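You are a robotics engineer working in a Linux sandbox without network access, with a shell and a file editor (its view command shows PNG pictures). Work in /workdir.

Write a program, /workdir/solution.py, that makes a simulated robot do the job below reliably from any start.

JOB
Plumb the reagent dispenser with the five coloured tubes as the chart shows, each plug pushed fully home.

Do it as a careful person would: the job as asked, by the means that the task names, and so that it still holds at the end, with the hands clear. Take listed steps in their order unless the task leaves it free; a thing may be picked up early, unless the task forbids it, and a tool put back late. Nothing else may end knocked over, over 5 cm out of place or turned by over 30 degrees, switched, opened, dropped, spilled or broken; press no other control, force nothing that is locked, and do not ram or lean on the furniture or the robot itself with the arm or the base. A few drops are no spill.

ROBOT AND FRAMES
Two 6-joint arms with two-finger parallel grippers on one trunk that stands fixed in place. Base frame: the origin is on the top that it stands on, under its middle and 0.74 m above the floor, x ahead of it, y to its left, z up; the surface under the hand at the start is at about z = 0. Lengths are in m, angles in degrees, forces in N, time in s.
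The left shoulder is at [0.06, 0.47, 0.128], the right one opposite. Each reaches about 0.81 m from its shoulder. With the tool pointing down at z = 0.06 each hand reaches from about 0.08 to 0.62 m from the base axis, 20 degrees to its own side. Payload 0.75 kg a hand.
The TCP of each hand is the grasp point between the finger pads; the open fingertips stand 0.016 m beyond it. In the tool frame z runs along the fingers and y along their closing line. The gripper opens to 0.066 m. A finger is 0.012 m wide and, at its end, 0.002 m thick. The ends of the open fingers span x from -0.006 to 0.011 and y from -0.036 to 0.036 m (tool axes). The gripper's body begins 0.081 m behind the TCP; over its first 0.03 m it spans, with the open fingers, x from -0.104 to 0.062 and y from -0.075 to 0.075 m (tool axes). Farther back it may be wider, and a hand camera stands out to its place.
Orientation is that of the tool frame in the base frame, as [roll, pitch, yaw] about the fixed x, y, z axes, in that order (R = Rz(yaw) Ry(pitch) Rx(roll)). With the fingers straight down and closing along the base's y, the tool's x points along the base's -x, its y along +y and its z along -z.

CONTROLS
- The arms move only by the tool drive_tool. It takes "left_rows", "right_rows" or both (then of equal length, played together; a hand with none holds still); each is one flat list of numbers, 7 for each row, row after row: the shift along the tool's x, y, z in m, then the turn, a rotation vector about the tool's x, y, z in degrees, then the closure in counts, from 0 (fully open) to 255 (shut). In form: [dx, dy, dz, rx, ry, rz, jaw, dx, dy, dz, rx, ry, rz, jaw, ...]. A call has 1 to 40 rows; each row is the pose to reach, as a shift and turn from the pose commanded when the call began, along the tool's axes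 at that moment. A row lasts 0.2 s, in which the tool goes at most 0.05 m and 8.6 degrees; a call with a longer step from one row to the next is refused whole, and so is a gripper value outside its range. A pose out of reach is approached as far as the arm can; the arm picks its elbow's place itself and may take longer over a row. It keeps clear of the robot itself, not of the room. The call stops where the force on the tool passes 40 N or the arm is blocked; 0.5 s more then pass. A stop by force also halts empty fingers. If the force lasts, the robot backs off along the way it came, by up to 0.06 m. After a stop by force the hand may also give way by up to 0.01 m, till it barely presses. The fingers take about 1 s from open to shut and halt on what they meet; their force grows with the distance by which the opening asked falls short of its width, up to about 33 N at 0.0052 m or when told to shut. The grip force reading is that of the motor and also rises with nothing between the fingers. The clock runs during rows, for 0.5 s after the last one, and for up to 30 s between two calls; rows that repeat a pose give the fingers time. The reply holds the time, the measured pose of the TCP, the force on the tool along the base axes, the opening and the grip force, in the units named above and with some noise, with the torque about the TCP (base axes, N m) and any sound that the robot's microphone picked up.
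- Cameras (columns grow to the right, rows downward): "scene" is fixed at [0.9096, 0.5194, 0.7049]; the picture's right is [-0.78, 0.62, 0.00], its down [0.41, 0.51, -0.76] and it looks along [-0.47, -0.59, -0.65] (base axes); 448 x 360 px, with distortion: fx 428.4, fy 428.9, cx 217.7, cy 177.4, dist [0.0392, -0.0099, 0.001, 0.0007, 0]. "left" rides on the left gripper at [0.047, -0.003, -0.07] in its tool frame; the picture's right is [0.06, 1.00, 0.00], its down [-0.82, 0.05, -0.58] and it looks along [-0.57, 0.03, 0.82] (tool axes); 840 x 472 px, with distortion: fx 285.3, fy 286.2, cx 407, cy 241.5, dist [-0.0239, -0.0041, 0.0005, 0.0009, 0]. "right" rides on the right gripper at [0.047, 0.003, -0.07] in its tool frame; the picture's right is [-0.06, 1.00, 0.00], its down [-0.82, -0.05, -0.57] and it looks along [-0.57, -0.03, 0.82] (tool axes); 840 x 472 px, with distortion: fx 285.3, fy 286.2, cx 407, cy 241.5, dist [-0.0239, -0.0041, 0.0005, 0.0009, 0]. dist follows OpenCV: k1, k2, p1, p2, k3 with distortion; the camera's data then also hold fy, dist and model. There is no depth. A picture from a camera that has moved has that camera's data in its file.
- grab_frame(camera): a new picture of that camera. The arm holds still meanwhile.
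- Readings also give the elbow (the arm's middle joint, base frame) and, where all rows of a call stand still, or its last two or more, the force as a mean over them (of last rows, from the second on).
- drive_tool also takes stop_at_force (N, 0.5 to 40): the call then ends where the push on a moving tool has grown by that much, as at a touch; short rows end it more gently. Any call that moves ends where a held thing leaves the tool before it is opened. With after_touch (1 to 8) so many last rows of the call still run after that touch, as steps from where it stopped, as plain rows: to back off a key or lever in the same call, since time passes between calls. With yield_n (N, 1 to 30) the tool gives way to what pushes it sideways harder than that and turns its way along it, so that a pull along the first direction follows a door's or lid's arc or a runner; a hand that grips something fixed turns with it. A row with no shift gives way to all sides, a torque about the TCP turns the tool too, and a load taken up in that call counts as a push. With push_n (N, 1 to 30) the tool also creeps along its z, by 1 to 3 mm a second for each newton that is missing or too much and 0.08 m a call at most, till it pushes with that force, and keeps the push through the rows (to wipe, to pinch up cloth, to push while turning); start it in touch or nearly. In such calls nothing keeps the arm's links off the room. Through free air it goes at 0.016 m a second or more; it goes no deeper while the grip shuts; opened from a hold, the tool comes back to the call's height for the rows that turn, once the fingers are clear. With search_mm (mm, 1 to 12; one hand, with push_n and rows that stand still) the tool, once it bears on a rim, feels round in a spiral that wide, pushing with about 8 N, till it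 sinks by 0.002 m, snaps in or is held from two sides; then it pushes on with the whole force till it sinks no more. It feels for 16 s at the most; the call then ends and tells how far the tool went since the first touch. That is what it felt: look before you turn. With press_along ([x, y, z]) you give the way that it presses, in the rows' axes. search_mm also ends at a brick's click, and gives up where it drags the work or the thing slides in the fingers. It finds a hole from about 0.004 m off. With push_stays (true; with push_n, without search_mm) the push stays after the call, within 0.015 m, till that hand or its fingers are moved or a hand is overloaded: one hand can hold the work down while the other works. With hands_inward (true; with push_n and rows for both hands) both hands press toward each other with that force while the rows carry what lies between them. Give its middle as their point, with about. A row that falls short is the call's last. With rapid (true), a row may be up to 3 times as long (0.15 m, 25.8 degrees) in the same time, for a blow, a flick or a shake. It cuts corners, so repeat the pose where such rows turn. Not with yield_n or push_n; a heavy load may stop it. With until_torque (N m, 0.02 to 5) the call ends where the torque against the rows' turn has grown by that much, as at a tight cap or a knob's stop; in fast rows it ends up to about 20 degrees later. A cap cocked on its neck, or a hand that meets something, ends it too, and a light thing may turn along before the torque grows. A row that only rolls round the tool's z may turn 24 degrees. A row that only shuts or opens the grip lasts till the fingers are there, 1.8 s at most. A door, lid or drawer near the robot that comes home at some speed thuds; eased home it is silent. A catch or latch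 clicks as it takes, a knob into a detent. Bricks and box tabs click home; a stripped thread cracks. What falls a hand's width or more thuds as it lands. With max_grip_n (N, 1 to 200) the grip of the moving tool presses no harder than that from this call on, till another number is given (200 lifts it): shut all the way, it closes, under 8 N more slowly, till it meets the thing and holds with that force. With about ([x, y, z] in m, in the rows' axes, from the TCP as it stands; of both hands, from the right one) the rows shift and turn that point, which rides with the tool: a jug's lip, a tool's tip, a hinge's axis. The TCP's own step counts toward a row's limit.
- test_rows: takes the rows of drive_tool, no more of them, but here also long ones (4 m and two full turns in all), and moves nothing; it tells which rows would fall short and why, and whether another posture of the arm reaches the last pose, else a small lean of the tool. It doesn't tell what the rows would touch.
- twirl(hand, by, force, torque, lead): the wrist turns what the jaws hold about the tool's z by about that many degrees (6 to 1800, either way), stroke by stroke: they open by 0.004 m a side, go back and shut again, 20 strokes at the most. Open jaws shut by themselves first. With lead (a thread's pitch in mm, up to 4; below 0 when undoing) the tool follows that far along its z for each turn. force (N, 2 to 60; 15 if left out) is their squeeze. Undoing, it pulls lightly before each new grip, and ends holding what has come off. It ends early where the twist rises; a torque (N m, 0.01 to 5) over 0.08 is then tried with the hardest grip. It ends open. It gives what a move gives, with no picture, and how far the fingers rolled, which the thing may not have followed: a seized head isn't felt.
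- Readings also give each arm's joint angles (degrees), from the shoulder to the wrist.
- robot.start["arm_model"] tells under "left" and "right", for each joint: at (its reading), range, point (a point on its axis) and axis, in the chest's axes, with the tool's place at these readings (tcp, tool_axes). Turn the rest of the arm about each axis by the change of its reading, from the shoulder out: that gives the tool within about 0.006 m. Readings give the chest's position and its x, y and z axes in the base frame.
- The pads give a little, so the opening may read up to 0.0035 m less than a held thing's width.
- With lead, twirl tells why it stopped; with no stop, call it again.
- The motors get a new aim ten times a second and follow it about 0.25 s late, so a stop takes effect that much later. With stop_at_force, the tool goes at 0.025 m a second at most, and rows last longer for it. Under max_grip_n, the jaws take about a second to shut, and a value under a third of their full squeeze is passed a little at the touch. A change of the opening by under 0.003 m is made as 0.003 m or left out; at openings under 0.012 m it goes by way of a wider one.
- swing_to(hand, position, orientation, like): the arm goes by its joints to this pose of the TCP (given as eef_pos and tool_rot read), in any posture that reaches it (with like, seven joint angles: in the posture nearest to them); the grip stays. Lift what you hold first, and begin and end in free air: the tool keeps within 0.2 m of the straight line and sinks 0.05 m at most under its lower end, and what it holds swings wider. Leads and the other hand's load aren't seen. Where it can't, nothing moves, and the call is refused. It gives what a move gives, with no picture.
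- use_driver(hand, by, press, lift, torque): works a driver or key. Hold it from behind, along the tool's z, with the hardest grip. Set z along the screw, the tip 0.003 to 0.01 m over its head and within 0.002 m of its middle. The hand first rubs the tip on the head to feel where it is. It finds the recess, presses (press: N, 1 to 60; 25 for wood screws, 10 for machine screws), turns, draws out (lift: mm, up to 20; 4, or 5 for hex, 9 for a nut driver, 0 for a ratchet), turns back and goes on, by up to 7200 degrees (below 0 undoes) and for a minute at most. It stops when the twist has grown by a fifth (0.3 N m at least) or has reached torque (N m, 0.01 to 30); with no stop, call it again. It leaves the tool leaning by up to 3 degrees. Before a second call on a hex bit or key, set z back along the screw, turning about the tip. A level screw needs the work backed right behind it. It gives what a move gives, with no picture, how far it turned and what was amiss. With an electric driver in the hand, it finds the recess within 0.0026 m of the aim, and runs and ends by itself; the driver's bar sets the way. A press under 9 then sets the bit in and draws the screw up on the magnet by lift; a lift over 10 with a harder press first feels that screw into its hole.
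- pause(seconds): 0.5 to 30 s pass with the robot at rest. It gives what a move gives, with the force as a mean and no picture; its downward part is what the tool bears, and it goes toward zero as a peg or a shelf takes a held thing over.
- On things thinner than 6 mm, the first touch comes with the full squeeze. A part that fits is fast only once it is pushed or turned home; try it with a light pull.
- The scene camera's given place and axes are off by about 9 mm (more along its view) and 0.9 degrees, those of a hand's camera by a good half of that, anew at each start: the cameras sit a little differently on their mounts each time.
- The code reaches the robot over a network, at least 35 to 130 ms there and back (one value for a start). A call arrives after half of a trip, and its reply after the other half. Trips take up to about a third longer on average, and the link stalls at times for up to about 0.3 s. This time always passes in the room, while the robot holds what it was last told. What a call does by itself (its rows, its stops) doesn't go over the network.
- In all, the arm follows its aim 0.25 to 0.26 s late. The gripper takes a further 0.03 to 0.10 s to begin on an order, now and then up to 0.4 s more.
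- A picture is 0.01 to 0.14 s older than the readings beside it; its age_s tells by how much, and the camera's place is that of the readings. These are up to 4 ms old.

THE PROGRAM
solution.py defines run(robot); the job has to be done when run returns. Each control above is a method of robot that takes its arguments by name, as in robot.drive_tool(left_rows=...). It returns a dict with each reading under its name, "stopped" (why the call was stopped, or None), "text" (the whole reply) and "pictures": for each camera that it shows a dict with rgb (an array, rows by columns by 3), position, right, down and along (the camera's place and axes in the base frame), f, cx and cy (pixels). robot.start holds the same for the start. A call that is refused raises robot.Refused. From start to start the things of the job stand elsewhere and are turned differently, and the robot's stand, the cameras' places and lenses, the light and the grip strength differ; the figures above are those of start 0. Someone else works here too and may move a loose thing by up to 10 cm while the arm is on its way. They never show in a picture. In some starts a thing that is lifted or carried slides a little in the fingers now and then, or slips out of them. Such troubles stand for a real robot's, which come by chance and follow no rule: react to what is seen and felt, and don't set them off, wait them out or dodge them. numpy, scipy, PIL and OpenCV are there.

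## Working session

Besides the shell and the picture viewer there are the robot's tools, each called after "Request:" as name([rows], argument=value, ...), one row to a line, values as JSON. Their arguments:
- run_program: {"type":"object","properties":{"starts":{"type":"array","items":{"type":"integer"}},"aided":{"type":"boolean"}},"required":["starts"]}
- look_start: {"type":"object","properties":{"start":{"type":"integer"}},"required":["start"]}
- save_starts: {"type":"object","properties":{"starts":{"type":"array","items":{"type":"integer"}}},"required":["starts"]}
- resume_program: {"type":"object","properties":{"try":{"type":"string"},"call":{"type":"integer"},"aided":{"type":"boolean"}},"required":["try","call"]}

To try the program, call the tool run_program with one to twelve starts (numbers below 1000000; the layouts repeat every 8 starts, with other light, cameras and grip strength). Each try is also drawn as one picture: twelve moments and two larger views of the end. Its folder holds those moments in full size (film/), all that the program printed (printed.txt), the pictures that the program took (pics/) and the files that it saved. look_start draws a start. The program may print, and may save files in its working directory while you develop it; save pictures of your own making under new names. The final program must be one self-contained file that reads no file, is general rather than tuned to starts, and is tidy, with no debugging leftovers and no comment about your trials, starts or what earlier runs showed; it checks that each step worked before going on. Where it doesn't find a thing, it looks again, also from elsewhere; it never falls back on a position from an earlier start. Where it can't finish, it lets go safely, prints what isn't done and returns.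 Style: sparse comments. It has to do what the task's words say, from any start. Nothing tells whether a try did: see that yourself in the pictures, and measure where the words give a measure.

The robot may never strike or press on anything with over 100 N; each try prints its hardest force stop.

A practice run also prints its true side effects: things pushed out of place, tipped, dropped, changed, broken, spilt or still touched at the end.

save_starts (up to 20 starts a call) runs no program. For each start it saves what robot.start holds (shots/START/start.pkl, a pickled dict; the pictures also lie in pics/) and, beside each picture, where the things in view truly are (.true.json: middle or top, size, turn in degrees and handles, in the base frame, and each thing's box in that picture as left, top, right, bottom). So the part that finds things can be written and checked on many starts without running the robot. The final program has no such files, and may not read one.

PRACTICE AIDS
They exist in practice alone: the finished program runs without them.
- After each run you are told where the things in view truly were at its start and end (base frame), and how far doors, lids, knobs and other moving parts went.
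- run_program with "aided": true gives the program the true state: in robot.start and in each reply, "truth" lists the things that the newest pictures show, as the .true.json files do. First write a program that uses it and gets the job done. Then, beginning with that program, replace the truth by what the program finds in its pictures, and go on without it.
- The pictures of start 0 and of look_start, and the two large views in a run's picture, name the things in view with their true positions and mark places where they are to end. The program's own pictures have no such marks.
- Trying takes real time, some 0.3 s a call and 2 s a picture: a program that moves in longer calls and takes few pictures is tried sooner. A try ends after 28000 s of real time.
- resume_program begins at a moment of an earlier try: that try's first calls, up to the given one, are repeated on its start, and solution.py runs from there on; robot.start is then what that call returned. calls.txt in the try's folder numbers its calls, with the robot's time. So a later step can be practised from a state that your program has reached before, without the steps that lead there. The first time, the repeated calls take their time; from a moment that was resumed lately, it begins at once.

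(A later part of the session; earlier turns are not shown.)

```bash
cd /workdir; cat src/p6_room.py src/p8_plan.py
```

```text
# ---------------------------------------------------------------- keeping clear

TABLE, WALL = Box((-2, 2), (-2, 2), (-1, 0)), Box((-2, 2), (0.61, 2), (-1, 2))
HULL = Box((-0.045, 0.045), (-0.36, 0.284), (0, 0.16))
BEHIND = [Box((-0.06, 0), (-0.25, 0.36), (0, 0.305), CHART_FACE.shifted([-0.07, 0, 0]))]
CELL, CELL_COUNTS, FIRST_CELL = 0.006, (71, 141, 61), np.array([-0.21, -0.45, 0])
CELLS = FIRST_CELL + CELL * np.indices(CELL_COUNTS).reshape(3, -1).T
# Ways to leave or reach a pose: back along the fingers, up, and out toward the open table.
DETOURS = ((0, 0, 0), (0, 0.05, 0), (0.06, 0.03, 0), (0, 0.1, 0), (0.06, 0.1, 0), (0, 0.16, 0), (0, 0.22, 0), (0, 0.03, 0.08), (0, 0.14, 0.08))


def in_sight(view, points, screens, reach=0.45):
    seen = view.shows(view.project(points), 4) & (norm(points - view.pose.p) < reach)
    seen[seen] = ~hidden_by(screens, view.pose.p, points[seen])
    return seen


class Thicket:
    """The cells in which the fitted tubes may be: all that they can reach, less those that pictures show to be empty."""

    def __init__(self):
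        self.cells, self.field = {}, None

    def span(self, colour, ends, length):
        cells = CELLS[norm(CELLS - ends[0]) + norm(CELLS - ends[1]) < length]
        self.cells[colour], self.field = cells[distance_to(DISPENSER, cells) > 0.003], None

    def drop(self, colour):
        if self.cells.pop(colour, None) is not None:
            self.field = None

    def carve(self, view, screens):
        for colour, cells in self.cells.items():
            bare = sample(view.gaps(colour), view.project(cells)) > 2.5 + 0.7 * CELL * view.focal[0] / np.maximum(view.depth(cells), 0.02)
            self.cells[colour], self.field = cells[~(bare & in_sight(view, cells, screens))], None

    def distance(self, points):
        if self.field is None:
            empty = np.ones(CELL_COUNTS, bool)
            for cells in self.cells.values():
                empty[tuple(np.round((cells - FIRST_CELL) / CELL).astype(int).T)] = False
            self.field = np.float32(empty if empty.all() else CELL * ndimage.distance_transform_edt(empty))
        index = (np.nan_to_num(points).reshape(-1, 3) - FIRST_CELL) / CELL
        return ndimage.map_coordinates(self.field, index.T, order=1, cval=1.0).reshape(np.shape(points)[:-1])


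class Room:
    """What the arms have to keep clear of, in the dispenser's frame."""

    def __init__(self, arms):
        self.arms, self.chart, self.plugged, self.hanging = arms, BEHIND, {}, []
        self.thicket, self.random = Thicket(), np.random.default_rng(0)

    def other(self, arm):
        return self.arms[arm is self.arms[0]]

    @property
    def base(self):
        """The robot's base frame."""
        arm = max(self.arms, key=lambda a: len(a.sightings))
        return arm.chain.shoulder @ arm.nominal.shoulder.inverse()

    def solids(self, plugged=None):
        stems = [part for port in (self.plugged if plugged is None else plugged) for part in stem(port)]
        return [Group(HULL, DISPENSER + stems), TABLE, WALL, MAST.placed(self.base)] + self.chart + self.hanging

    def screens(self):
        return DISPENSER + [part for port in self.plugged for part in stem(port)] + self.chart + [MAST.placed(self.base)]

    def on_bench(self, place):
        return (BENCH.distance(place) < 0) & (distance_to(DISPENSER[1:6], place) > 0.003) & (distance_to(CAPS + self.chart, place) > (0.006 if place[2] < 0.012 else 0.012))

    def spheres(self, arm, q, gap=None, tips=True):
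        gap = arm.gap if gap is None else gap
        centres, radii = arm.chain.spheres(q, gap)
        if not tips:
            return centres, radii
        ends = [[0.0025, s * (gap / 2 + 0.003), 0.011] for s in (-1, 1)]
        if arm.held:
            ends += list(arm.held.frame.out([0.016 * UP, 0 * UP]))
        tool = arm.chain.tool(q)
        ends = tool.p[..., None, :] + np.array(ends) @ np.swapaxes(tool.R, -1, -2)
        return np.concatenate([centres, ends], -2), np.r_[radii, [0.007] * ends.shape[-2]]

    def free(self, arm, q, solids=None, **hand):
        """The least distance from the arm in these postures to the solids."""
        centres, radii = self.spheres(arm, q, **hand)
        return (distance_to(self.solids() if solids is None else solids, centres) - radii).min(-1)

    def brush(self, arm, q, margin=0.008, **hand):
        """How deep each of the arm's spheres reaches into the fitted tubes; these give way, but may catch on it."""
        centres, radii = self.spheres(arm, q, **hand)
        return np.maximum(radii + margin - self.thicket.distance(centres), 0)

    def apart(self, arm, q, theirs=None, **hand):
        """The least distance between the arm in these postures and the other one, less a margin."""
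        other = self.other(arm)
        (a, ra), (b, rb) = self.spheres(arm, q, **hand), self.spheres(other, other.q if theirs is None else theirs)
        squares = np.sum(a * a, -1)[..., None] + np.sum(b * b, -1)[..., None, :] - 2 * a @ np.swapaxes(b, -1, -2)
        return (np.sqrt(np.maximum(squares, 0)) - ra[:, None] - rb).min((-1, -2)) - 0.01

    def clearance(self, arm, q, **hand):
        return np.minimum(self.free(arm, q, **hand), self.apart(arm, q, **hand))

    def route(self, goals, margin=0.02, leeway=None, effort=400, most_drag=0.0005):
        """A clear path (rows x arms x joints) to the goals (arm: posture), or None; `leeway` must stay positive on it too."""
        arms = list(goals)
        ends = np.array([[arm.q for arm in arms], list(goals.values())])
        solids = self.solids()

        def distances(path):
            between = self.apart(arms[0], path[:, 0], path[:, 1] if len(arms) > 1 else None)
            return np.stack([self.free(arm, path[:, k], solids) for k, arm in enumerate(arms)] + [between], 1)

        def beside(end, back, up, out):
            return np.array([arm.chain.solve(arm.chain.tool(q).back(back).shifted([out, 0, up])) for arm, q in zip(arms, ends[end])])

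        def faults(corners):
            """How far the path falls short of being clear, and how far it drags the arms through the tubes."""
            if np.isnan(corners).any():
                return np.inf, np.inf
            path = dense(corners, 3.0)
            places = [arm.chain.tool(path[:, k]).p for k, arm in enumerate(arms)]
            gone = np.stack([norm(p[:, None] - p[[0, -1]]) for p in places], -1)
            gone = np.concatenate([gone, gone.max(-1, keepdims=True)], -1)
            spare = [distances(path) - np.minimum(margin, (at_ends - 0.003 + 0.2 * gone).min(1))]
            spare += [0.002 * (arm.chain.slack(path[:, k]) - min(arm.chain.slack(ends[:, k]).min(), 0) + 1) for k, arm in enumerate(arms)]
            spare += [leeway(dict(zip(arms, np.swapaxes(path, 0, 1))))] if leeway else []
            depths = np.hstack([self.brush(arm, path[:, k], 0.012) for k, arm in enumerate(arms)])
            steps = np.hstack([norm(np.gradient(self.spheres(arm, path[:, k])[0], axis=0)) for k, arm in enumerate(arms)])
            drag, inside = np.sum(depths * steps), np.maximum(depths - 0.012, 0)
            spare += [10 * (most_drag + 0.05 * inside[[0, -1]].sum() - np.sum(inside * steps))]
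            return sum(np.maximum(-part, 0).sum() for part in spare), drag and drag + 1e-6 * np.abs(np.diff(path, axis=0)).sum()

        at_ends, best, corners = distances(ends), (np.inf, np.inf), None
        if not at_ends[1].min() > -0.003:
            return None
        for a, b in sorted(itertools.product(DETOURS, repeat=2), key=np.sum):
            trial = np.array([ends[0], beside(0, a[0], a[1] / 3, a[2]), *np.linspace(beside(0, *a), beside(1, *b), 6),
                              beside(1, b[0], b[1] / 3, b[2]), ends[1]])
            trial = trial[np.r_[True, ~(np.abs(np.diff(trial, axis=0)).max((1, 2)) < 1e-6)]] if np.ptp(ends, axis=0).max() > 0.01 else trial
            if (found := faults(trial)) < best:
                best, corners = found, trial
            if best == (0, 0):
                break
        for step in range(effort * (corners is not None)):
            if best == (0, 0) or (best[0] == 0 and step > 150):
                break
            bump = np.exp(-((np.arange(len(corners)) - self.random.uniform(1, len(corners) - 2)) / self.random.uniform(0.6, 3)) ** 2)
            bump[[0, -1]] = 0
            push = self.random.normal(size=ends[0].shape) * [1, 1, 1, 2, 2, 2] * self.random.uniform(1, 12)
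            trial = corners + bump[:, None, None] * push * (self.random.random(push.shape) < 0.4)
            if (found := faults(trial)) < best:
                best, corners = found, trial
        return corners if best[0] == 0 else None

    def go(self, goals, pace=0.035, drags=(0.0005, 0.0015), **options):
        """Moves to the goals, brushing the fitted tubes no more than it has to."""
        for drag in drags:
            path = self.route(goals, most_drag=drag, **options)
            if path is not None:
                follow(list(goals), path, pace)
                return
        raise Trouble("no clear way for the arm")

    def viewpoints(self, arm, target, distances, steepness=(55, 90), headings=(0, 360), count=1500, near=None, rolls=180):
        """Clear postures whose camera sees the target ahead of the fingers, the nearest to `near` or the present one first."""
        draw = self.random.uniform
        sight = (rz(draw(*headings, count)) @ ry(draw(*steepness, count)))[..., 0]
        x = unit(np.cross(np.cross(sight, level(heading(-sight) + draw(-rolls, rolls, count))), sight))
        R = np.stack([x, np.cross(sight, x), sight], -1) @ ry(12)
        eyes = target - sight * draw(*distances, count)[:, None]
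        q = arm.chain.solve(Pose(eyes - apply(R, arm.mount.p), R))
        q = q[(arm.chain.slack(q) > 5) & ~hidden_by(DISPENSER, target + 0.004 * UP, eyes)][:600]
        q = q[(self.clearance(arm, q) > 0.03) & ~self.brush(arm, q, 0.015).any(-1)] if len(q) else q
        return q[np.argsort(norm((q - (arm.q if near is None else near)) * [2, 2, 2, 1, 1, 0.7]))]


# ---------------------------------------------------------------- choosing poses

PAD = np.array([0.0025, 0, 0.0125])
LEAN = 53.0
HOVER = 0.0145
OPEN = 0.029
HEADINGS = np.arange(0, 360, 5.0)


def grasp_pose(lean=LEAN, flip=0.0, yaw=0.0):
    """The tool in a plug's frame, leaning by so many degrees from the plug's axis toward its x."""
    R = rx(yaw) @ ry(-lean) @ rz(flip)
    return Pose(-0.0015 * UP - R @ PAD, R)


def well_placed(grasp):
    """Whether the pads are on the plug's body, with the camera on the side of its nose."""
    pad = grasp.out(PAD)
    return grasp.R[1, 1] > 0.9 and -0.012 < pad[0] < 0.006 and -0.01 < pad[2] < 0.005


def finger_room(frame, others):
    """How far to the -y and the +y side of a plug the fingers should come down, so as to pass between it and the others."""
    near = [p[1] for other in others if abs((p := frame.into(other.frame.p))[2]) < 0.025 and abs(p[0]) < 0.012]
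    return [max(min([OPEN / 2] + [abs(y) / 2 - 0.001 for y in near if y * sign > 0]), 0.0085) for sign in (-1, 1)]


class Planner:
    def __init__(self, room):
        self.room, self.arms = room, room.arms

    def ease(self, arm, tools, gap, solids=None):
        """How much room the arm has with the tool in these poses, in metres; nearness to a joint's limit counts as less."""
        q = arm.chain.solve(tools)
        ease = 0.002 * arm.chain.slack(q).clip(-10, 10)
        able = ease > 0
        if able.any():
            ease[able] = np.minimum(ease[able], self.room.free(arm, q[able], solids, gap=gap, tips=False))
        return ease

    def seat_ease(self, arm, port, grasp, solids):
        """For each of HEADINGS, the room that the arm has while it pushes a plug into the port."""
        seats = seat_frame(port, HEADINGS) @ grasp
        return np.min([self.ease(arm, tools, 0.02, solids) for tools in (seats.shifted(-0.001 * UP), seats.shifted(0.04 * UP), seats.back(0.035))], 0)

    def brushing(self, arm, tools, gap):
        """What speaks against these poses of the tool, as they are among the fitted tubes."""
        q = arm.chain.solve(tools)
        return np.where(np.isnan(q).any(-1), 1.0, 100 * self.room.brush(arm, np.nan_to_num(q), gap=gap).sum(-1))

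    def best_seat(self, arm, port, grasp, partner, near=None):
        """The plug's frame in the port that suits the arm best, and the room it then has; `partner` is the tube's other port."""
        seats = seat_frame(port, HEADINGS)
        ease = self.seat_ease(arm, port, grasp, self.room.solids(set(self.room.plugged) - {port} | {partner}))
        q = arm.chain.solve(seats @ grasp)
        cost = 6 * np.exp(-ease / 0.005) + np.exp(-arm.chain.slack(q) / 15) + 0.5 * level(HEADINGS) @ unit(mouth(partner) - mouth(port))
        tools = seats @ grasp
        cost += sum(self.brushing(arm, way, 0.02) for way in (tools, tools.shifted(0.04 * UP), tools.back(0.05), tools.back(0.1))) / 3
        eyes = (tools @ arm.mount).p + HOVER * UP
        cost += 3 * hidden_by([stem(other)[0] for other in self.room.plugged if other != port], mouth(port), eyes)
        best = np.argmin(cost + np.nan_to_num(norm(q - (q if near is None else near))) / 200)
        return seats[best], ease[best]

    def seat_room(self, arm, grasp, port, partner):
        """The room that the arm has when it pushes a plug that is held like this into the port; below zero if it can't."""
        sound = 35 < angle(grasp.R[:, 2], UP) < 79 and well_placed(grasp)
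        return self.best_seat(arm, port, grasp, partner)[1] if sound else -1.0

    def schedule(self, wanted, plugs, stacked):
        """Orders the tubes and shares out their ports so that the hands have most room: (colour, {arm: port}).

        Other things being equal, upper tubes go before lower ones and outer ones before inner ones.
        """
        bare = {(arm, port): self.seat_ease(arm, port, grasp_pose(), self.room.solids(())) for arm in self.arms for port in PORTS}
        beside = {(arm, port, other): self.seat_ease(arm, port, grasp_pose(), stem(other))
                  for arm, port in bare for other in PORTS if 0 < abs(PORTS[other][0] - PORTS[port][0]) < 0.12}

        def cost(arm, port, taken, done):
            ease = np.min([bare[arm, port]] + [beside.get((arm, port, other), bare[arm, port]) for other in taken], 0).max()
            arches = sum(np.prod([PORTS[end][0] - PORTS[port][0] for end in wanted[colour]]) < 0 for colour in done)
            return 6 * np.exp(-ease / 0.003) + arches

        plans = {frozenset(): (0.0, [])}
        for count in range(len(COLOURS)):
            for done, (sum_so_far, steps) in [item for item in plans.items() if len(item[0]) == count]:
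                taken = [port for colour in done for port in wanted[colour]]
                for colour, (a, b), flip in itertools.product(COLOURS, (self.arms, self.arms[::-1]), (1, -1)):
                    first, second = wanted[colour][::flip]
                    crossed = (a.side == "left") == (PORTS[first][0] < PORTS[second][0])
                    total = sum_so_far + cost(a, first, taken, done) + cost(b, second, taken + [first], done)
                    total += 0.5 * crossed + 2 * first.startswith("bottle") + 0.8 * sum(lower == colour and upper not in done for upper, lower in stacked)
                    total += 0.05 * count * max([0] + [abs(plug.frame.p[1]) for plug in plugs[colour]])
                    if colour not in done and total < plans.get(done | {colour}, (np.inf,))[0]:
                        plans[done | {colour}] = (total, steps + [(colour, {a: first, b: second})])
        return plans[frozenset(COLOURS)][1]

    def grasps(self, arm, plug, others=(), cord=None, near=None):
        """The arm's ways to take the plug, the best first: cost, the plug's frame, and the tool in it."""
        if plug.lying:
            g = grid(lean=(LEAN, 47, 60, 70, 80, 90, 105, 120), flip=(0, 180), yaw=(0, -12, 12, -24, 24), roll=(0,))
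        else:
            g = grid(lean=(LEAN, 47, 59, 65, 75, 90, 115), flip=(0, 180), yaw=(0,), roll=np.arange(0, 360, 10))
        frames = plug_frame(plug.frame.p, plug.axis) @ Pose(np.zeros((len(g["roll"]), 3)), rz(g["roll"]))
        # A hanging plug is taken deeper into the fingers, as it is hard to tell how far off it is.
        grasps = grasp_pose(g["lean"], g["flip"], g["yaw"]).shifted([-0.004 if cord else 0, 0, 0])
        tools = frames @ grasps
        ease = np.minimum(self.ease(arm, tools, 0.03), self.ease(arm, tools.back(0.05), 0.03))
        able = np.nonzero(ease > 0.001)[0]
        q = arm.chain.solve(tools[able])
        ease[able] = np.minimum(ease[able], self.room.apart(arm, q, gap=0.03))
        cost = np.abs(g["lean"] - LEAN) / 10 + g["flip"] / 60 + np.abs(g["yaw"]) / 12 + 4 * np.exp(-ease / 0.005) + 30 * plug.clutter
        cost[able] += 2 * np.exp(-self.room.free(arm, q, others, gap=0.028).clip(0) / 0.003) + norm(q - (q if near is None else near)) / 100
        cost[able] += (self.brushing(arm, tools[able], 0.03) + self.brushing(arm, tools[able].back(0.05), 0.03)) / 2
        if cord and len(able):
            cost[able] += 6 * np.exp(-self.room.free(arm, q, [cord], gap=0.036).clip(-0.002) / 0.005)
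        return [(cost[k], frames[k], grasps[k]) for k in np.argsort(cost) if ease[k] > 0.001]

    def grasps_for(self, arm, plug, port, partner, **scene):
        """Like `grasps`, with more cost for those that leave little or no room at the port."""
        ways, rooms = [], {}
        for cost, frame, grasp in self.grasps(arm, plug, **scene)[:40]:
            kind = round(angle(grasp.R[:, 2], UP) / 3), grasp.R[1, 1] > 0
            if kind not in rooms:
                rooms[kind] = self.seat_room(arm, grasp, port, partner)
            ways.append((cost + 3 * np.exp(-max(rooms[kind], 0) / 0.004), frame, grasp))
        return sorted(ways, key=lambda way: way[0])

    def catch_costs(self, arm, place, near):
        """The tool's poses for taking a plug that hangs straight down at the place, and what speaks against each."""
        tools = plug_frame(place + 0 * level(HEADINGS), 0 * level(HEADINGS) - UP, level(HEADINGS)) @ grasp_pose()
        q = np.nan_to_num(arm.chain.solve(tools))
        cost = 6 * np.exp(-self.ease(arm, tools, 0.03).clip(-0.002) / 0.007) + norm(q - near).clip(0, 200) / 100
        cost += self.brushing(arm, tools, 0.03).clip(0, 20)
        return tools, ndimage.uniform_filter1d(cost, 5, mode="wrap")

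    def hanging_holds(self, holder, rotations, offsets, middle, near, avoid):
        """Poses for the holder's tool with the places where the free plug then hangs, the best first.

        With the tool in one of the `rotations`, the free plug hangs at that one's offset from it. The other hand
        has to take it, in a posture like `near`; the tube is then to go to `middle`. Places like those in `avoid` come later.
        """
        catcher = self.room.other(holder)
        g = grid(x=(0.11, 0.14, 0.17), y=np.arange(-0.24, 0.25, 0.03), z=(0.07, 0.1, 0.13, 0.17))
        places = np.c_[g["x"], g["y"], g["z"]]
        catching = np.array([self.catch_costs(catcher, place, near)[1].min() for place in places])
        catching += np.abs(g["y"] - middle[1]) / 0.15 + g["z"] / 0.2 + 0.3 * self.room.random.random(len(places))
        catching += 4 * np.exp(-self.room.thicket.distance(places[:, None] + np.arange(0, 0.2, 0.02)[:, None] * UP).min(1) / 0.025)
        catching += sum(np.exp(-norm(places - place) / 0.04) for place in avoid)
        holds, bending = [], 0.8 * (1 - (rotations @ holder.held.axis)[:, 2])
        for k in np.argsort(catching)[:60]:
            tools = Pose(places[k] - offsets, rotations)
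            q = holder.chain.solve(tools)
            cost = 6 * np.exp(-holder.chain.slack(q).clip(-20) / 8) + np.nan_to_num(norm(q - holder.q)) / 200 + bending
            best = np.argsort(cost)[:40]
            best = best[(holder.chain.slack(q[best]) > 0) & (self.room.free(holder, q[best]) > 0.02)]
            holds += [(cost[j] + catching[k], tools[j], places[k]) for j in best[:1]]
        return [hold[1:] for hold in sorted(holds, key=lambda hold: hold[0])]

    def waiting_postures(self, arm, port, partner, busy, tether):
        """Where the arm may wait near its port, while the other one in the `busy` postures plugs in the tube's other end."""
        seat, _ = self.best_seat(arm, port, arm.grasp, partner, arm.q)
        g = grid(x=np.arange(-0.12, 0.19, 0.03), y=np.arange(-0.15, 0.16, 0.03), z=(0.03, 0.06, 0.1, 0.14, 0.18), yaw=(0, -30, 30))
        shifts = np.c_[g["x"], g["y"], g["z"]]
        tools = Pose(seat.p + shifts, rz(g["yaw"]) @ seat.R) @ arm.grasp
        q = arm.chain.solve(tools)
        able = (self.ease(arm, tools, 0.015) > 0.015) & (norm(arm.tail(q) - seat_frame(partner, 0).out(TAIL)) < tether - 0.03)
        q, cost = q[able], (norm(shifts) / 0.05 + np.abs(g["yaw"]) / 60)[able]
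        apart = np.min([self.room.apart(arm, q, theirs) for theirs in busy], 0)
        cost += 4 * np.exp(-apart / 0.01) + 2 * self.brushing(arm, tools[able], 0.015)
        return [q[k] for k in np.argsort(cost) if apart[k] > 0.005]

    def resting_poses(self, arm, takers, origin, stretch, litter):
        """Poses of the tool that lay its plug on the open table, the best first.

        One of the `takers`, if any, is to grip it well there. The tube comes from `origin`, and needs `stretch` of table;
        `litter` tells what lies around places.
        """
        yaws = np.arange(0, 360, 15)
        g = grid(x=(0.08, 0.1, 0.125), y=np.arange(-0.45, 0.43, 0.03), yaw=yaws)
        places = np.c_[g["x"], g["y"], np.full(len(g["x"]), BODY_FLAT)]
        retakes, costs = plug_frame(places, level(g["yaw"])) @ grasp_pose(), []
        for taker in takers:
            ease = np.minimum(self.ease(taker, retakes, 0.03), self.ease(taker, retakes.back(0.05), 0.03))
            costs.append(12 * np.exp(-ease.clip(0) / 0.004) + self.brushing(taker, retakes, 0.03))
        cost = ndimage.uniform_filter1d(np.min(costs or [0 * g["x"]], 0).reshape(-1, len(yaws)), 3, mode="wrap").ravel()
        drawn = (places - origin) * [1, 1, 0]
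        cost += (angle(drawn, level(g["yaw"])) / 45) ** 2 + np.maximum(stretch - norm(drawn), 0) / 0.05
        spots = places[::len(yaws)]
        curtains = np.linspace(origin * [1, 1, 0], spots, 12, axis=1)[:, :, None] + np.arange(0, 0.2, 0.03)[:, None] * UP
        cost += (30 * litter(spots) + 2 * np.exp(-self.room.thicket.distance(curtains).min((1, 2)) / 0.02)).repeat(len(yaws))
        options = []
        for dip, rise in ((0, 0.0025), (15, 0.005), (45, 0.012)):
            tools = plug_frame(places + rise * UP, (rz(g["yaw"]) @ ry(dip))[..., 0]) @ arm.grasp
            ease = np.minimum(self.ease(arm, tools, 0.03), self.ease(arm, tools.shifted(0.03 * UP), 0.03))
            able = np.nonzero(ease > 0.002)[0]
            q = arm.chain.solve(tools[able])
            own = dip / 25 + 3 * np.exp(-ease[able] / 0.004) + norm(q - arm.q) / 150 + self.brushing(arm, tools[able], 0.03)
            options += [(total, tools[k]) for k, total, apart in zip(able, cost[able] + own, self.room.apart(arm, q)) if apart > 0.01]
        return [tool for _, tool in sorted(options, key=lambda option: option[0])]
```

```bash
cd /workdir; cat src/p7_survey.py src/p2_model.py
```

```text
# ---------------------------------------------------------------- getting to know the bench

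HOME, CLEARLY_HOME = 0.002, 0.0014


class Survey:
    """Finds the dispenser, the chart and the tubes, and calibrates the arms on the way."""

    def __init__(self, link, room):
        self.link, self.room, self.views, self.decoys = link, room, [], {}

    @staticmethod
    def parked(arm):
        return arm.nominal.solve(Pose((0.36, 0.44 if arm.side == "left" else -0.44, 0.26), ry(170)))

    def park(self, arm):
        if np.abs(self.parked(arm) - arm.q).max() > 5:
            self.room.go({arm: self.parked(arm)}, drags=(0.0005, 0.0015, 1.0))

    def view(self, arm, postures):
        """A picture from the first of the postures that the arm can get to, or None."""
        for q in postures[:4]:
            with contextlib.suppress(Trouble):
                self.room.go({arm: q}, drags=(0.0005,))
                arm.grip(FULL_GAP)
                return arm.look()
        return None

    def make_way(self, arm):
        """Parks the other arm, if it can."""
        with contextlib.suppress(Trouble):
            self.park(self.room.other(arm))

    @staticmethod
    def new_postures(arm, postures, eyes=None):
        """The postures, first those that are far from these eyes, or else from the arm's earlier sightings."""
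        if eyes is None:
            novelty = cdist(postures, [q for q, _, _ in arm.sightings]).min(1) / 60
        else:
            novelty = cdist((arm.chain.tool(postures) @ arm.mount).p, eyes + [9 * UP]).min(1) / 0.15
        return postures[np.argsort(-np.minimum(novelty, 1), kind="stable")]

    def first_sight(self, arm):
        """Looks for the dispenser, first where the arm believes it to be."""
        side = 0.08 if arm.side == "left" else -0.12
        elsewhere = [self.room.base.out((x, y + side, 0.06)) for y in (0, -side) for x in (0.25, 0.4, 0.12)]
        for target in [np.array([0, side, 0.06]), np.array([0.02, 0, 0.06])] + elsewhere:
            postures = self.room.viewpoints(arm, target, (0.27, 0.34), (60, 90), count=3000)
            view = self.view(arm, postures[np.abs(arm.chain.tool(postures).R[:, 1, 1]) > 0.85])
            if view is None:
                continue
            base = arm.chain.shoulder @ arm.nominal.shoulder.inverse()
            frame, score = find_dispenser(view.at(base.inverse() @ view.pose))
            if score > 12:
                arm.stand_in(frame)
                view.pose = arm.tool @ arm.mount
                if arm.sight(view):
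                    return
                arm.stand_in(base.inverse())
        raise Trouble("the dispenser was not found")

    def calibrate(self, arm):
        self.first_sight(arm)
        side = 1 if arm.side == "left" else -1
        for x, y in itertools.islice(itertools.cycle(((0, 0), (0.03, 0.15), (0.08, 0.04), (0.08, 0.14))), 10):
            target = np.array([x, side * y - 0.03, 0.12 if side * y < -0.06 and x < 0.05 else 0.065])
            view = self.view(arm, self.new_postures(arm, self.room.viewpoints(arm, target, (0.24, 0.32), (60, 90))))
            if view is not None and arm.sight(view):
                self.views.append(view)
            if len(arm.sightings) >= 5:
                return
        raise Trouble("the dispenser could not be seen well enough")

    def study_chart(self, arm, scene):
        """Finds the chart and returns what it says."""
        views = list(self.views)
        frame, score = find_chart(views + [scene], Pose((-0.25, 0.05, 0)), 0.25)
        for attempt in range(8):
            target = frame.out(on_chart([self.room.random.uniform(-0.1, 0.1) if attempt else -0.03], [0.17]))[0]
            if score < 12 and attempt % 2:
                target = np.array([-0.25, self.room.random.uniform(-0.15, 0.2), 0.15])
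            if attempt in (3, 6):
                arm = self.room.other(arm)
                self.make_way(arm)
            far = 0.12 - target[0]
            postures = self.room.viewpoints(arm, target, (far, far + 0.15), (10, 60), (130, 230), 6000)
            view = self.view(arm, self.new_postures(arm, postures, [view.pose.p for view in views[len(self.views):]]))
            if view is None:
                continue
            views.append(view)
            frame, score = find_chart(views, Pose((-0.25, 0.05, 0)), 0.25)
            wanted = read_chart(views, frame)
            if wanted:
                self.room.chart = [part.placed(frame) for part in CHART]
                for colour, swatch in zip(COLOURS, frame.out(on_chart([KEY_ACROSS] * len(KEY_UP), KEY_UP))):
                    caps = [mouth(port) - 0.013 * UP for port in wanted[colour] if port.startswith("bottle")]
                    self.decoys[colour] = [(swatch, 0.025)] + [(cap, CAP_RADIUS) for cap in caps]
                return wanted
        raise Trouble("the chart could not be read")

    def begin(self):
        """Returns the two ports of each colour."""
        left, right = self.room.arms
        frame, _ = find_dispenser(View(self.link.robot.start["pictures"]["scene"]))
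        for arm in self.room.arms:
            arm.stand_in(frame)
        for arm in self.room.arms:
            self.park(arm)
        scene = self.link.picture("scene")
        frame, _ = find_dispenser(scene)
        for arm in self.room.arms:
            arm.stand_in(frame)
        self.calibrate(left)
        self.park(left)
        right.stand_in(self.room.base.inverse())
        self.calibrate(right)
        return self.study_chart(right, scene.at(self.room.base @ scene.pose))

    def find_tubes(self):
        """Returns the plugs of each colour, and the pairs of colours of which the first had better be taken before the second."""
        g = grid(x=np.arange(0.08, 0.23, 0.03), y=np.arange(-0.42, 0.37, 0.03))
        views = self.views + list(self.cover(lambda: np.c_[g["x"], g["y"], 0 * g["x"]], self.views, (55, 90), 0.07))
        plugs, self.views = {colour: self.plugs_in(views, colour) for colour in COLOURS}, []
        votes = collections.Counter(pair for view in views for pair, count in crossings(view, self.room.screens()).items() if count >= 5)
        outermost = {colour: max([0] + [plug.frame.p[0] for plug in found]) for colour, found in plugs.items()}
        return plugs, [(a, b) for a, b in votes if votes[a, b] > 1 and (votes[b, a] < 2 or outermost[a] > outermost[b])]

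    def plugs_in(self, views, colour):
        seated = [(seat_frame(port, 0).p, 0.012) for port, fitted in self.room.plugged.items() if fitted == colour]
        return find_plugs(views, colour, self.room.on_bench, self.room.screens(), self.decoys[colour] + seated)[:2]

    def look_at(self, target, earlier):
        """A picture of the target by the nearer arm, from elsewhere than the earlier views; None if there's no way."""
        for arm in sorted(self.room.arms, key=lambda a: norm(a.chain.shoulder.p - target)):
            self.make_way(arm)
            postures = self.room.viewpoints(arm, target, (0.22, 0.32), (50, 90), count=2500)
            view = self.view(arm, self.new_postures(arm, postures, [view.pose.p for view in earlier]))
            if view is not None:
                return view
        return None

    def search(self, colour, guess):
        """Looks over the bench, first around the guess; yields the loose plugs of the colour as the pictures come."""
        spots = [np.array([x, y, 0.01]) for x in (0.14, -0.06) for y in (-0.33, -0.11, 0.11, 0.33)]
        views = []
        for target in [guess, guess] + sorted(spots, key=lambda spot: norm(spot - guess)):
            view = self.look_at(target, views)
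            if view is not None:
                views = self.views = views[-2:] + [view]
                if len(views) > 1:
                    yield self.plugs_in(views, colour)

    def litter(self, places):
        """The share of the table around each place that was covered with tubes at the last search."""
        g = grid(x=np.arange(-30, 31, 2), y=np.arange(-30, 31, 2), z=(3,))
        points = places[:, None] * [1, 1, 0] + 0.001 * np.c_[g["x"], g["y"], g["z"]]
        shares = [np.zeros(len(places))]
        for view in self.views:
            uv = view.project(points)
            shares.append(np.mean(view.shows(uv) & np.any([sample(view.layer(colour), uv) > 0.5 for colour in COLOURS], 0), 1))
        return np.max(shares, 0)

    def best_view(self, targets, distances, steepness, gain, least):
        """A picture of one of the targets for which `gain` is greatest; None if that stays under `least`."""
        options = []
        for arm, target in itertools.product(self.room.arms, targets):
            postures = self.room.viewpoints(arm, target, distances, steepness, count=4000)
            other = self.room.other(arm)
            effort = np.abs(other.q - self.parked(other)).max() / 1000
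            options += [(gain(arm.outlook(q)) / (1 + effort + np.abs(q - arm.q).max() / 1000), arm, q) for q in postures[::len(postures) // 40 + 1]]
        for _, arm, q in sorted((option for option in options if option[0] > least), key=lambda option: -option[0])[:4]:
            self.make_way(arm)
            view = self.view(arm, [q])
            if view is not None:
                return view
        return None

    def cover(self, spots, earlier, steepness, least):
        """Yields pictures that, with the earlier ones, show from several sides the places that `spots` gives."""
        views, screens = list(earlier), self.room.screens()
        for _ in range(8):
            points = spots()
            points = points[self.room.random.permutation(len(points))[:300]]
            if len(points) < 30:
                return
            sights = [(in_sight(view, points, screens), unit(points - view.pose.p)) for view in views]
            need = 0.55 ** sum((seen for seen, _ in sights), np.zeros(len(points)))

            def gain(view):
                rays = unit(points - view.pose.p)
                fresh = np.min([need] + [need * np.where(seen, norm(np.cross(rays, old)) / 0.6, 1) for seen, old in sights], 0)
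                return np.mean(fresh * in_sight(view, points, [RACK]))

            view = self.best_view([np.average(points, 0, need), *points[np.argsort(-need)[:2]]], (0.24, 0.36), steepness, gain, least)
            if view is None:
                return
            views.append(view)
            yield view

    def trace(self):
        """Looks at the fitted tubes, to learn where they run."""
        thicket = self.room.thicket
        for view in self.cover(lambda: np.vstack([np.zeros((0, 3)), *thicket.cells.values()]), [], (20, 90), 0.14):
            thicket.carve(view, self.room.screens())

    def gauge(self):
        """How high each plug stands in its port, seen from close by and low down; None for those that can't be seen so."""
        readings, eyes, screens = {port: [] for port in self.room.plugged}, collections.defaultdict(list), self.room.screens()

        def worth(view, port):
            middle = seat_frame(port, 0).p
            toward = view.pose.p - middle
            front = middle + 0.012 * unit(toward * [1, 1, 0]) + np.array([[-0.008], [0.008]]) * UP
            new = all(angle(toward, eye - middle) > 20 for eye in eyes[port])
            plain = self.room.thicket.distance(np.linspace(middle + 0.035 * unit(toward), view.pose.p, 15)).min() > 0.003
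            return new * in_sight(view, front, screens, 0.2).all() * (angle(toward, UP) > 58) * (1.3 - 2 * norm(toward) - 0.6 * (not plain))

        tries = collections.Counter()
        while pending := [port for port, heights in readings.items() if tries[port] < 4 and len(heights) < 3 and not 0 < len(heights) == sum(h < CLEARLY_HOME for h in heights)]:
            tries[pending[0]] += 1
            view = self.best_view([seat_frame(pending[0], 0).p], (0.12, 0.19), (0, 30),
                                  lambda outlook: worth(outlook, pending[0]) and sum(worth(outlook, port) for port in pending), 0.1)
            for port in [port for port in pending if view is not None and worth(view, port)]:
                eyes[port].append(view.pose.p)
                height = standing_height(view.at(sight_port(view, port, self.room.plugged, []).frame), port, self.room.plugged[port])
                readings[port].append(np.inf if height is None else height)
        return {port: np.median(heights) if heights else None for port, heights in readings.items()}


# ---------------------------------------------------------------- the things, in their own frames

# Dispenser frame: on the table under the row of ports, x to its front, y from the bottles to the nozzle.
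PORTS = {"bottle A": (-0.293, 0.119), "bottle B": (-0.225, 0.119), "bottle C": (-0.157, 0.119),
         "valve 1": (-0.072, 0.060), "valve 2": (-0.036, 0.060), "valve 3": (0.0, 0.060), "valve OUT": (0.036, 0.060),
         "pump IN": (0.102, 0.072), "pump OUT": (0.142, 0.072), "nozzle": (0.222, 0.106)}
COLLAR_RADIUS, COLLAR_HEIGHT, BORE_RADIUS = 0.0095, 0.0055, 0.0033
CAP_RADIUS, CAP_Z = 0.0204, (0.098, 0.1125)
PLATE = Box((-0.045, 0.045), (-0.36, 0.284), (0, 0.005))
VALVE = Box((-0.0305, 0.0305), (-0.0925, 0.056), (0.005, 0.053))
PUMP = Box((-0.0303, 0.0303), (0.08, 0.1643), (0.005, 0.0652))
RACK = Box((-0.03, 0.03), (-0.338, -0.112), (0.005, 0.097))
NOZZLE_HEAD = Box((-0.037, 0.021), (0.202, 0.242), (0.085, 0.1))
NOZZLE_STAND = Box((-0.037, 0.018), (0.206, 0.238), (0.005, 0.085))
CAPS = [Post((0, y), CAP_RADIUS, CAP_Z) for name, (y, _) in PORTS.items() if name.startswith("bottle")]
COLLARS = [Post((0, y), COLLAR_RADIUS, (z - COLLAR_HEIGHT, z)) for y, z in PORTS.values()]
DISPENSER = [PLATE, VALVE, PUMP, RACK, NOZZLE_HEAD, NOZZLE_STAND] + CAPS + COLLARS
BENCH = Box((-0.15, 0.4), (-0.6, 0.6), (-0.1, 0.3))
MAST = Post((0, 0), 0.05, (0, 1.0))

# Chart frame: on the table under the middle of the board's front edge; the print is placed across and up the board.
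COLOURS = ("red", "yellow", "blue", "green", "orange")
CHART_FACE = Pose(R=ry(-30))
CHART = [Box((-0.012, 0), (-0.21, 0.21), (0, 0.305), CHART_FACE), Box((-0.195, -0.12), (-0.21, 0.21), (0, 0.2))]
KEY_ACROSS, KEY_UP = -0.176, (0.121, 0.0975, 0.074, 0.0505, 0.027)
DOTS_ACROSS, DOTS_UP = np.array([-0.1765, -0.1345, -0.0925, -0.046, -0.0125, 0.021, 0.0545, 0.097, 0.131, 0.1795]), 0.191

# Plug frame: in the middle of the hexagonal body, z toward the nose, y through two corners of the hexagon.
BODY_HALF, BODY_RADIUS, BODY_FLAT = 0.011, 0.0081, 0.007
NOSE = Post((0, 0), 0.0026, (BODY_HALF, 0.021))
SLEEVE = Post((0, 0), 0.0033, (-0.019, -BODY_HALF))
TUBE_RADIUS, TAIL = 0.002, -0.035 * UP


def stem(port):
    """A seated plug with the start of its tube."""
    y, z = PORTS[port]
    return [Post((0, y), BODY_RADIUS, (0, z + 2 * BODY_HALF)), Post((0, y), SLEEVE.radius, (0, z + 0.04))]


def mouth(port):
    return np.array([0, *PORTS[port]])
```

```bash
cd /workdir; cat src/p1_geom.py
```

```text
"""Plumbs the reagent dispenser: five tubes, ten plugs, each pushed home and checked by eye."""
import collections
import contextlib
import copy
import functools
import itertools

import cv2
import numpy as np
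from scipy import ndimage
from scipy.optimize import least_squares
from scipy.spatial.distance import cdist
from scipy.spatial.transform import Rotation

UP = np.array([0.0, 0.0, 1.0])
SIDES = ("left", "right")


# ---------------------------------------------------------------- geometry

def unit(v):
    v = np.asarray(v, float)
    return v / np.maximum(np.linalg.norm(v, axis=-1, keepdims=True), 1e-12)


def norm(v):
    return np.linalg.norm(v, axis=-1)


def turn(vector):
    return Rotation.from_rotvec(vector).as_matrix()


def turn_vector(matrix):
    return Rotation.from_matrix(matrix).as_rotvec()


def about(axis, degrees):
    a = np.radians(degrees)
    i, j = (axis + 1) % 3, (axis + 2) % 3
    m = np.zeros(np.shape(a) + (3, 3))
    m[..., axis, axis] = 1
    m[..., i, i] = m[..., j, j] = np.cos(a)
    m[..., j, i] = np.sin(a)
    m[..., i, j] = -np.sin(a)
    return m


def rx(degrees):
    return about(0, degrees)


def ry(degrees):
    return about(1, degrees)


def rz(degrees):
    return about(2, degrees)


def apply(matrix, v):
    return np.einsum("...ij,...j->...i", matrix, v)


def heading(v):
    return np.degrees(np.arctan2(v[..., 1], v[..., 0]))


def level(degrees):
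    return rz(degrees)[..., 0]


def wrap(degrees):
    return (degrees + 180) % 360 - 180


def angle(a, b):
    return np.degrees(np.arccos(np.clip(np.sum(unit(a) * unit(b), -1), -1, 1)))


def orthonormal(matrix):
    u, _, v = np.linalg.svd(matrix)
    return u @ v


def grid(**ranges):
    mesh = np.meshgrid(*ranges.values(), indexing="ij")
    return {name: m.ravel().astype(float) for name, m in zip(ranges, mesh)}


def dense(corners, step):
    """The corners with even steps of at most this size between them."""
    return np.concatenate([corners[:1]] + [np.linspace(a, b, int(np.abs(b - a).max() / step) + 2)[1:] for a, b in zip(corners, corners[1:])])


def spaced(points, least):
    """The points, less each that is nearer than this to one kept before it."""
    kept = []
    for point in points:
        if all(norm(point - other) > least for other in kept):
            kept.append(point)
    return kept


class Pose:
    """A rigid frame, or an array of them."""

    def __init__(self, p=(0, 0, 0), R=np.eye(3)):
        self.p, self.R = np.asarray(p, float), np.asarray(R, float)

    def __matmul__(self, other):
        return Pose(self.p + apply(self.R, other.p), self.R @ other.R)

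    def __getitem__(self, index):
        return Pose(self.p[index], self.R[index])

    def inverse(self):
        back = np.swapaxes(self.R, -1, -2)
        return Pose(-apply(back, self.p), back)

    def out(self, points):
        return self.p + np.asarray(points, float) @ self.R.T

    def into(self, points):
        return (np.asarray(points, float) - self.p) @ self.R

    def shifted(self, v):
        return Pose(self.p + v, self.R)

    def back(self, metres):
        return Pose(self.p - metres * self.R[..., 2], self.R)

    def nudged(self, step):
        return Pose(self.p + step[:3], turn(step[3:6]) @ self.R)

    def step_to(self, other):
        return np.r_[other.p - self.p, turn_vector(other.R @ self.R.T)]

    def line_to(self, other, shift=0.01, degrees=3.0):
        step = self.step_to(other)
        count = int(np.ceil(max(norm(step[:3]) / shift, np.degrees(norm(step[3:])) / degrees, 1)))
        part = np.arange(1, count + 1)[:, None] / count
        return Pose(self.p + part * step[:3], turn(part * step[3:]) @ self.R)


class Box:
    def __init__(self, x, y, z, frame=Pose()):
        self.lo, self.hi = np.array([x, y, z], float).T
        self.frame = frame

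    def placed(self, frame):
        return Box(*zip(self.lo, self.hi), frame @ self.frame)

    def distance(self, points):
        d = np.abs(self.frame.into(points) - (self.lo + self.hi) / 2) - (self.hi - self.lo) / 2
        return norm(np.maximum(d, 0)) + np.minimum(d.max(-1), 0)

    def hides(self, eye, points):
        o = self.frame.into(eye)
        d = self.frame.into(points) - o
        d = np.where(np.abs(d) < 1e-9, 1e-9, d)
        a, b = (self.lo + 5e-4 - o) / d, (self.hi - 5e-4 - o) / d
        near, far = np.minimum(a, b).max(-1), np.maximum(a, b).min(-1)
        return (near < far) & (near < 1) & (far > 0)


class Post:
    """A cylinder along the z axis of its frame."""

    def __init__(self, xy, radius, z, frame=Pose()):
        self.xy, self.radius, self.z, self.frame = np.array(xy, float), radius, np.array(z, float), frame

    def placed(self, frame):
        return Post(self.xy, self.radius, self.z, frame @ self.frame)

    def distance(self, points):
        p = self.frame.into(points)
        side = norm(p[..., :2] - self.xy) - self.radius
        end = np.maximum(self.z[0] - p[..., 2], p[..., 2] - self.z[1])
        return np.hypot(np.maximum(side, 0), np.maximum(end, 0)) + np.minimum(np.maximum(side, end), 0)

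    def hides(self, eye, points):
        o = self.frame.into(eye)
        d = self.frame.into(points) - o
        off = o[:2] - self.xy
        a = np.maximum(np.sum(d[..., :2] ** 2, -1), 1e-12)
        b = d[..., :2] @ off
        disc = b * b - a * (off @ off - (self.radius - 3e-4) ** 2)
        root = np.sqrt(np.maximum(disc, 0))
        dz = np.where(np.abs(d[..., 2]) < 1e-9, 1e-9, d[..., 2])
        t0, t1 = (self.z[0] + 3e-4 - o[2]) / dz, (self.z[1] - 3e-4 - o[2]) / dz
        near = np.maximum((-b - root) / a, np.minimum(t0, t1))
        far = np.minimum((-b + root) / a, np.maximum(t0, t1))
        return (disc > 0) & (near < far) & (near < 1) & (far > 0)


class Cord:
    """A thin line, given as points along it."""

    def __init__(self, points):
        self.points = points

    def distance(self, points):
        return cdist(np.reshape(points, (-1, 3)), self.points).min(1).reshape(np.shape(points)[:-1])


class Group:
    """Solids inside a box; far from the box, only the box is measured."""

    def __init__(self, box, solids):
        self.box, self.solids = box, solids

    def distance(self, points):
        d = np.array(self.box.distance(points))
        near = d < 0.085
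        d[near] = distance_to(self.solids, points[near])
        return d


def distance_to(solids, points):
    d = np.full(np.shape(points)[:-1], 1.0)
    for solid in solids:
        d = np.minimum(d, solid.distance(points))
    return d


def hidden_by(solids, eye, points):
    hidden = np.zeros(np.shape(points)[:-1], bool)
    for solid in solids:
        hidden |= solid.hides(eye, points)
    return hidden


# ---------------------------------------------------------------- arm geometry

UPPER_ARM = np.array([0.0596, 0.0, 0.3])
FOREARM = 0.3
LONGEST_REACH = 0.6045
HAND = 0.2
REAL_JOINTS = [0, 1, 3, 4, 5, 6]
STIFFNESS = np.array([75.0, 170.0, 220.0, 42.0, 52.0, 9.0])
FULL_GAP = 0.066


class Chain:
    """Kinematics of one arm, for arrays of postures; only the wrist-bent-down branch is used."""

    def __init__(self, start, side):
        model = start["arm_model"][side]
        self.sign = np.sign(model["axis"][0][2])
        self.shoulder = Pose(np.array(model["point"][1]) + start["chest position"])
        self.offsets = np.zeros(6)
        self.low, self.high = np.array(model["range"])[REAL_JOINTS].T + [[4.0], [-4.0]]
        self.low[2], self.low[4] = 20.0, 10.0

    def changed(self, shoulder, offsets):
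        other = copy.copy(self)
        other.shoulder, other.offsets = shoulder, offsets
        return other

    def links(self, q):
        q = q + self.offsets
        upper = self.shoulder.R @ rz(self.sign * q[..., 0]) @ ry(q[..., 1])
        fore = upper @ ry(q[..., 2])
        R = fore @ rz(self.sign * q[..., 3]) @ ry(q[..., 4]) @ rz(self.sign * q[..., 5])
        elbow = self.shoulder.p + upper @ UPPER_ARM
        wrist = elbow + FOREARM * fore[..., 2]
        return upper, elbow, wrist, Pose(wrist + HAND * R[..., 2], R)

    def tool(self, q):
        return self.links(q)[-1]

    def solve(self, pose):
        """Joint angles for the pose(s); NaN where out of reach."""
        pose = self.shoulder.inverse() @ pose
        w = pose.p - HAND * pose.R[..., 2]
        upper = norm(UPPER_ARM)
        crank = np.degrees(np.arctan2(UPPER_ARM[0], UPPER_ARM[2]))
        cosine = (np.sum(w * w, -1) - upper ** 2 - FOREARM ** 2) / (2 * upper * FOREARM)
        bend = np.arccos(np.where(np.abs(cosine) < 1, cosine, np.nan))
        lean = np.arctan2(norm(w[..., :2]), w[..., 2]) - np.arctan2(FOREARM * np.sin(bend), upper + FOREARM * np.cos(bend))
        lean, bend = np.degrees(lean) - crank, np.degrees(bend) + crank
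        m = np.swapaxes(rz(heading(w)) @ ry(lean + bend), -1, -2) @ pose.R
        return np.stack([self.sign * heading(w), lean, bend,
                         self.sign * np.degrees(np.arctan2(m[..., 1, 2], m[..., 0, 2])),
                         np.degrees(np.arccos(np.clip(m[..., 2, 2], -1, 1))),
                         self.sign * np.degrees(np.arctan2(m[..., 2, 1], -m[..., 2, 0]))], -1) - self.offsets

    def slack(self, q):
        """Degrees to the nearest joint limit; a wrist near full reach or near the shoulder's axis counts as near a limit."""
        wrist = self.shoulder.into(self.links(q)[2])
        out = np.sum(wrist * level(self.sign * q[..., 0]), -1)
        reach = 400 * np.minimum(LONGEST_REACH - norm(wrist), out - 0.06)
        return np.nan_to_num(np.minimum(np.minimum(q - self.low, self.high - q).min(-1), reach), nan=-180.0)

    def spheres(self, q, gap):
        """Centres and radii of spheres that cover the arm, without the fingertips."""
        upper, elbow, wrist, tool = self.links(q)
        hand, radii = hand_spheres(gap)
        hand = tool.p[..., None, :] + hand @ np.swapaxes(tool.R, -1, -2)
        fore = wrist[..., None, :] + np.linspace(0, 1, 9)[:, None] * (elbow - wrist)[..., None, :]
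        rod = self.shoulder.p + np.linspace(0.12, 0.3, 6)[:, None] * upper[..., None, :, 2]
        return np.concatenate([hand, fore, rod], -2), np.r_[radii, [0.04] * 7, 0.05, 0.055, [0.03] * 5, 0.045]

    def slop(self, q):
        """Where the joints come to rest beyond their aim: the sag, and the half width of the friction's dead band."""
        tool = self.tool(q)
        lever = norm((tool.p - 0.1 * tool.R[..., 2] - self.shoulder.p)[..., None, :2])
        sag = np.array([0, 0, 0.53, 0, 0.1, 0]) + lever * [0, 2.15, 0, 0, 0, 0]
        return sag, np.array([0.27, 0, 0.42, 0.17, 0.12, 0.28]) + lever * [0, 1.35, 0, 0, 0, 0]

    def give(self, q, point, force):
        """How far the aims must lead the soft joints for this point of the tool to exert the force."""
        moved = (self.tool(q + 0.01 * np.eye(6)) @ Pose(point)).p - self.tool(q).out(point)
        return np.degrees(moved @ force / np.radians(0.01) / STIFFNESS)


def hand_spheres(gap):
    parts = []
    for s in (-1, 1):
        for x, y, z, r in ((0.006, 0.008, -0.012, 0.008), (0.009, 0.012, -0.027, 0.011),
                           (0.014, 0.016, -0.043, 0.012), (0.012, 0.016, -0.06, 0.013)):
            parts += [(t * x, s * (gap / 2 + y), z, r) for t in (-1, 1)]
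        parts += [(t * 0.016, s * y, -0.084, 0.013) for t in (-1, 1) for y in (0.012, 0.039, 0.066)]
        parts += [(x, s * 0.015, z, 0.015) for x, z in ((-0.092, -0.107), (-0.07, -0.118))]
    parts += [(0.048, 0, -0.081, 0.014), (-0.045, 0, -0.125, 0.015)]
    parts += [(0, 0, z, 0.036) for z in (-0.115, -0.145, -0.172)]
    parts = np.array(parts)
    return parts[:, :3], parts[:, 3]
```

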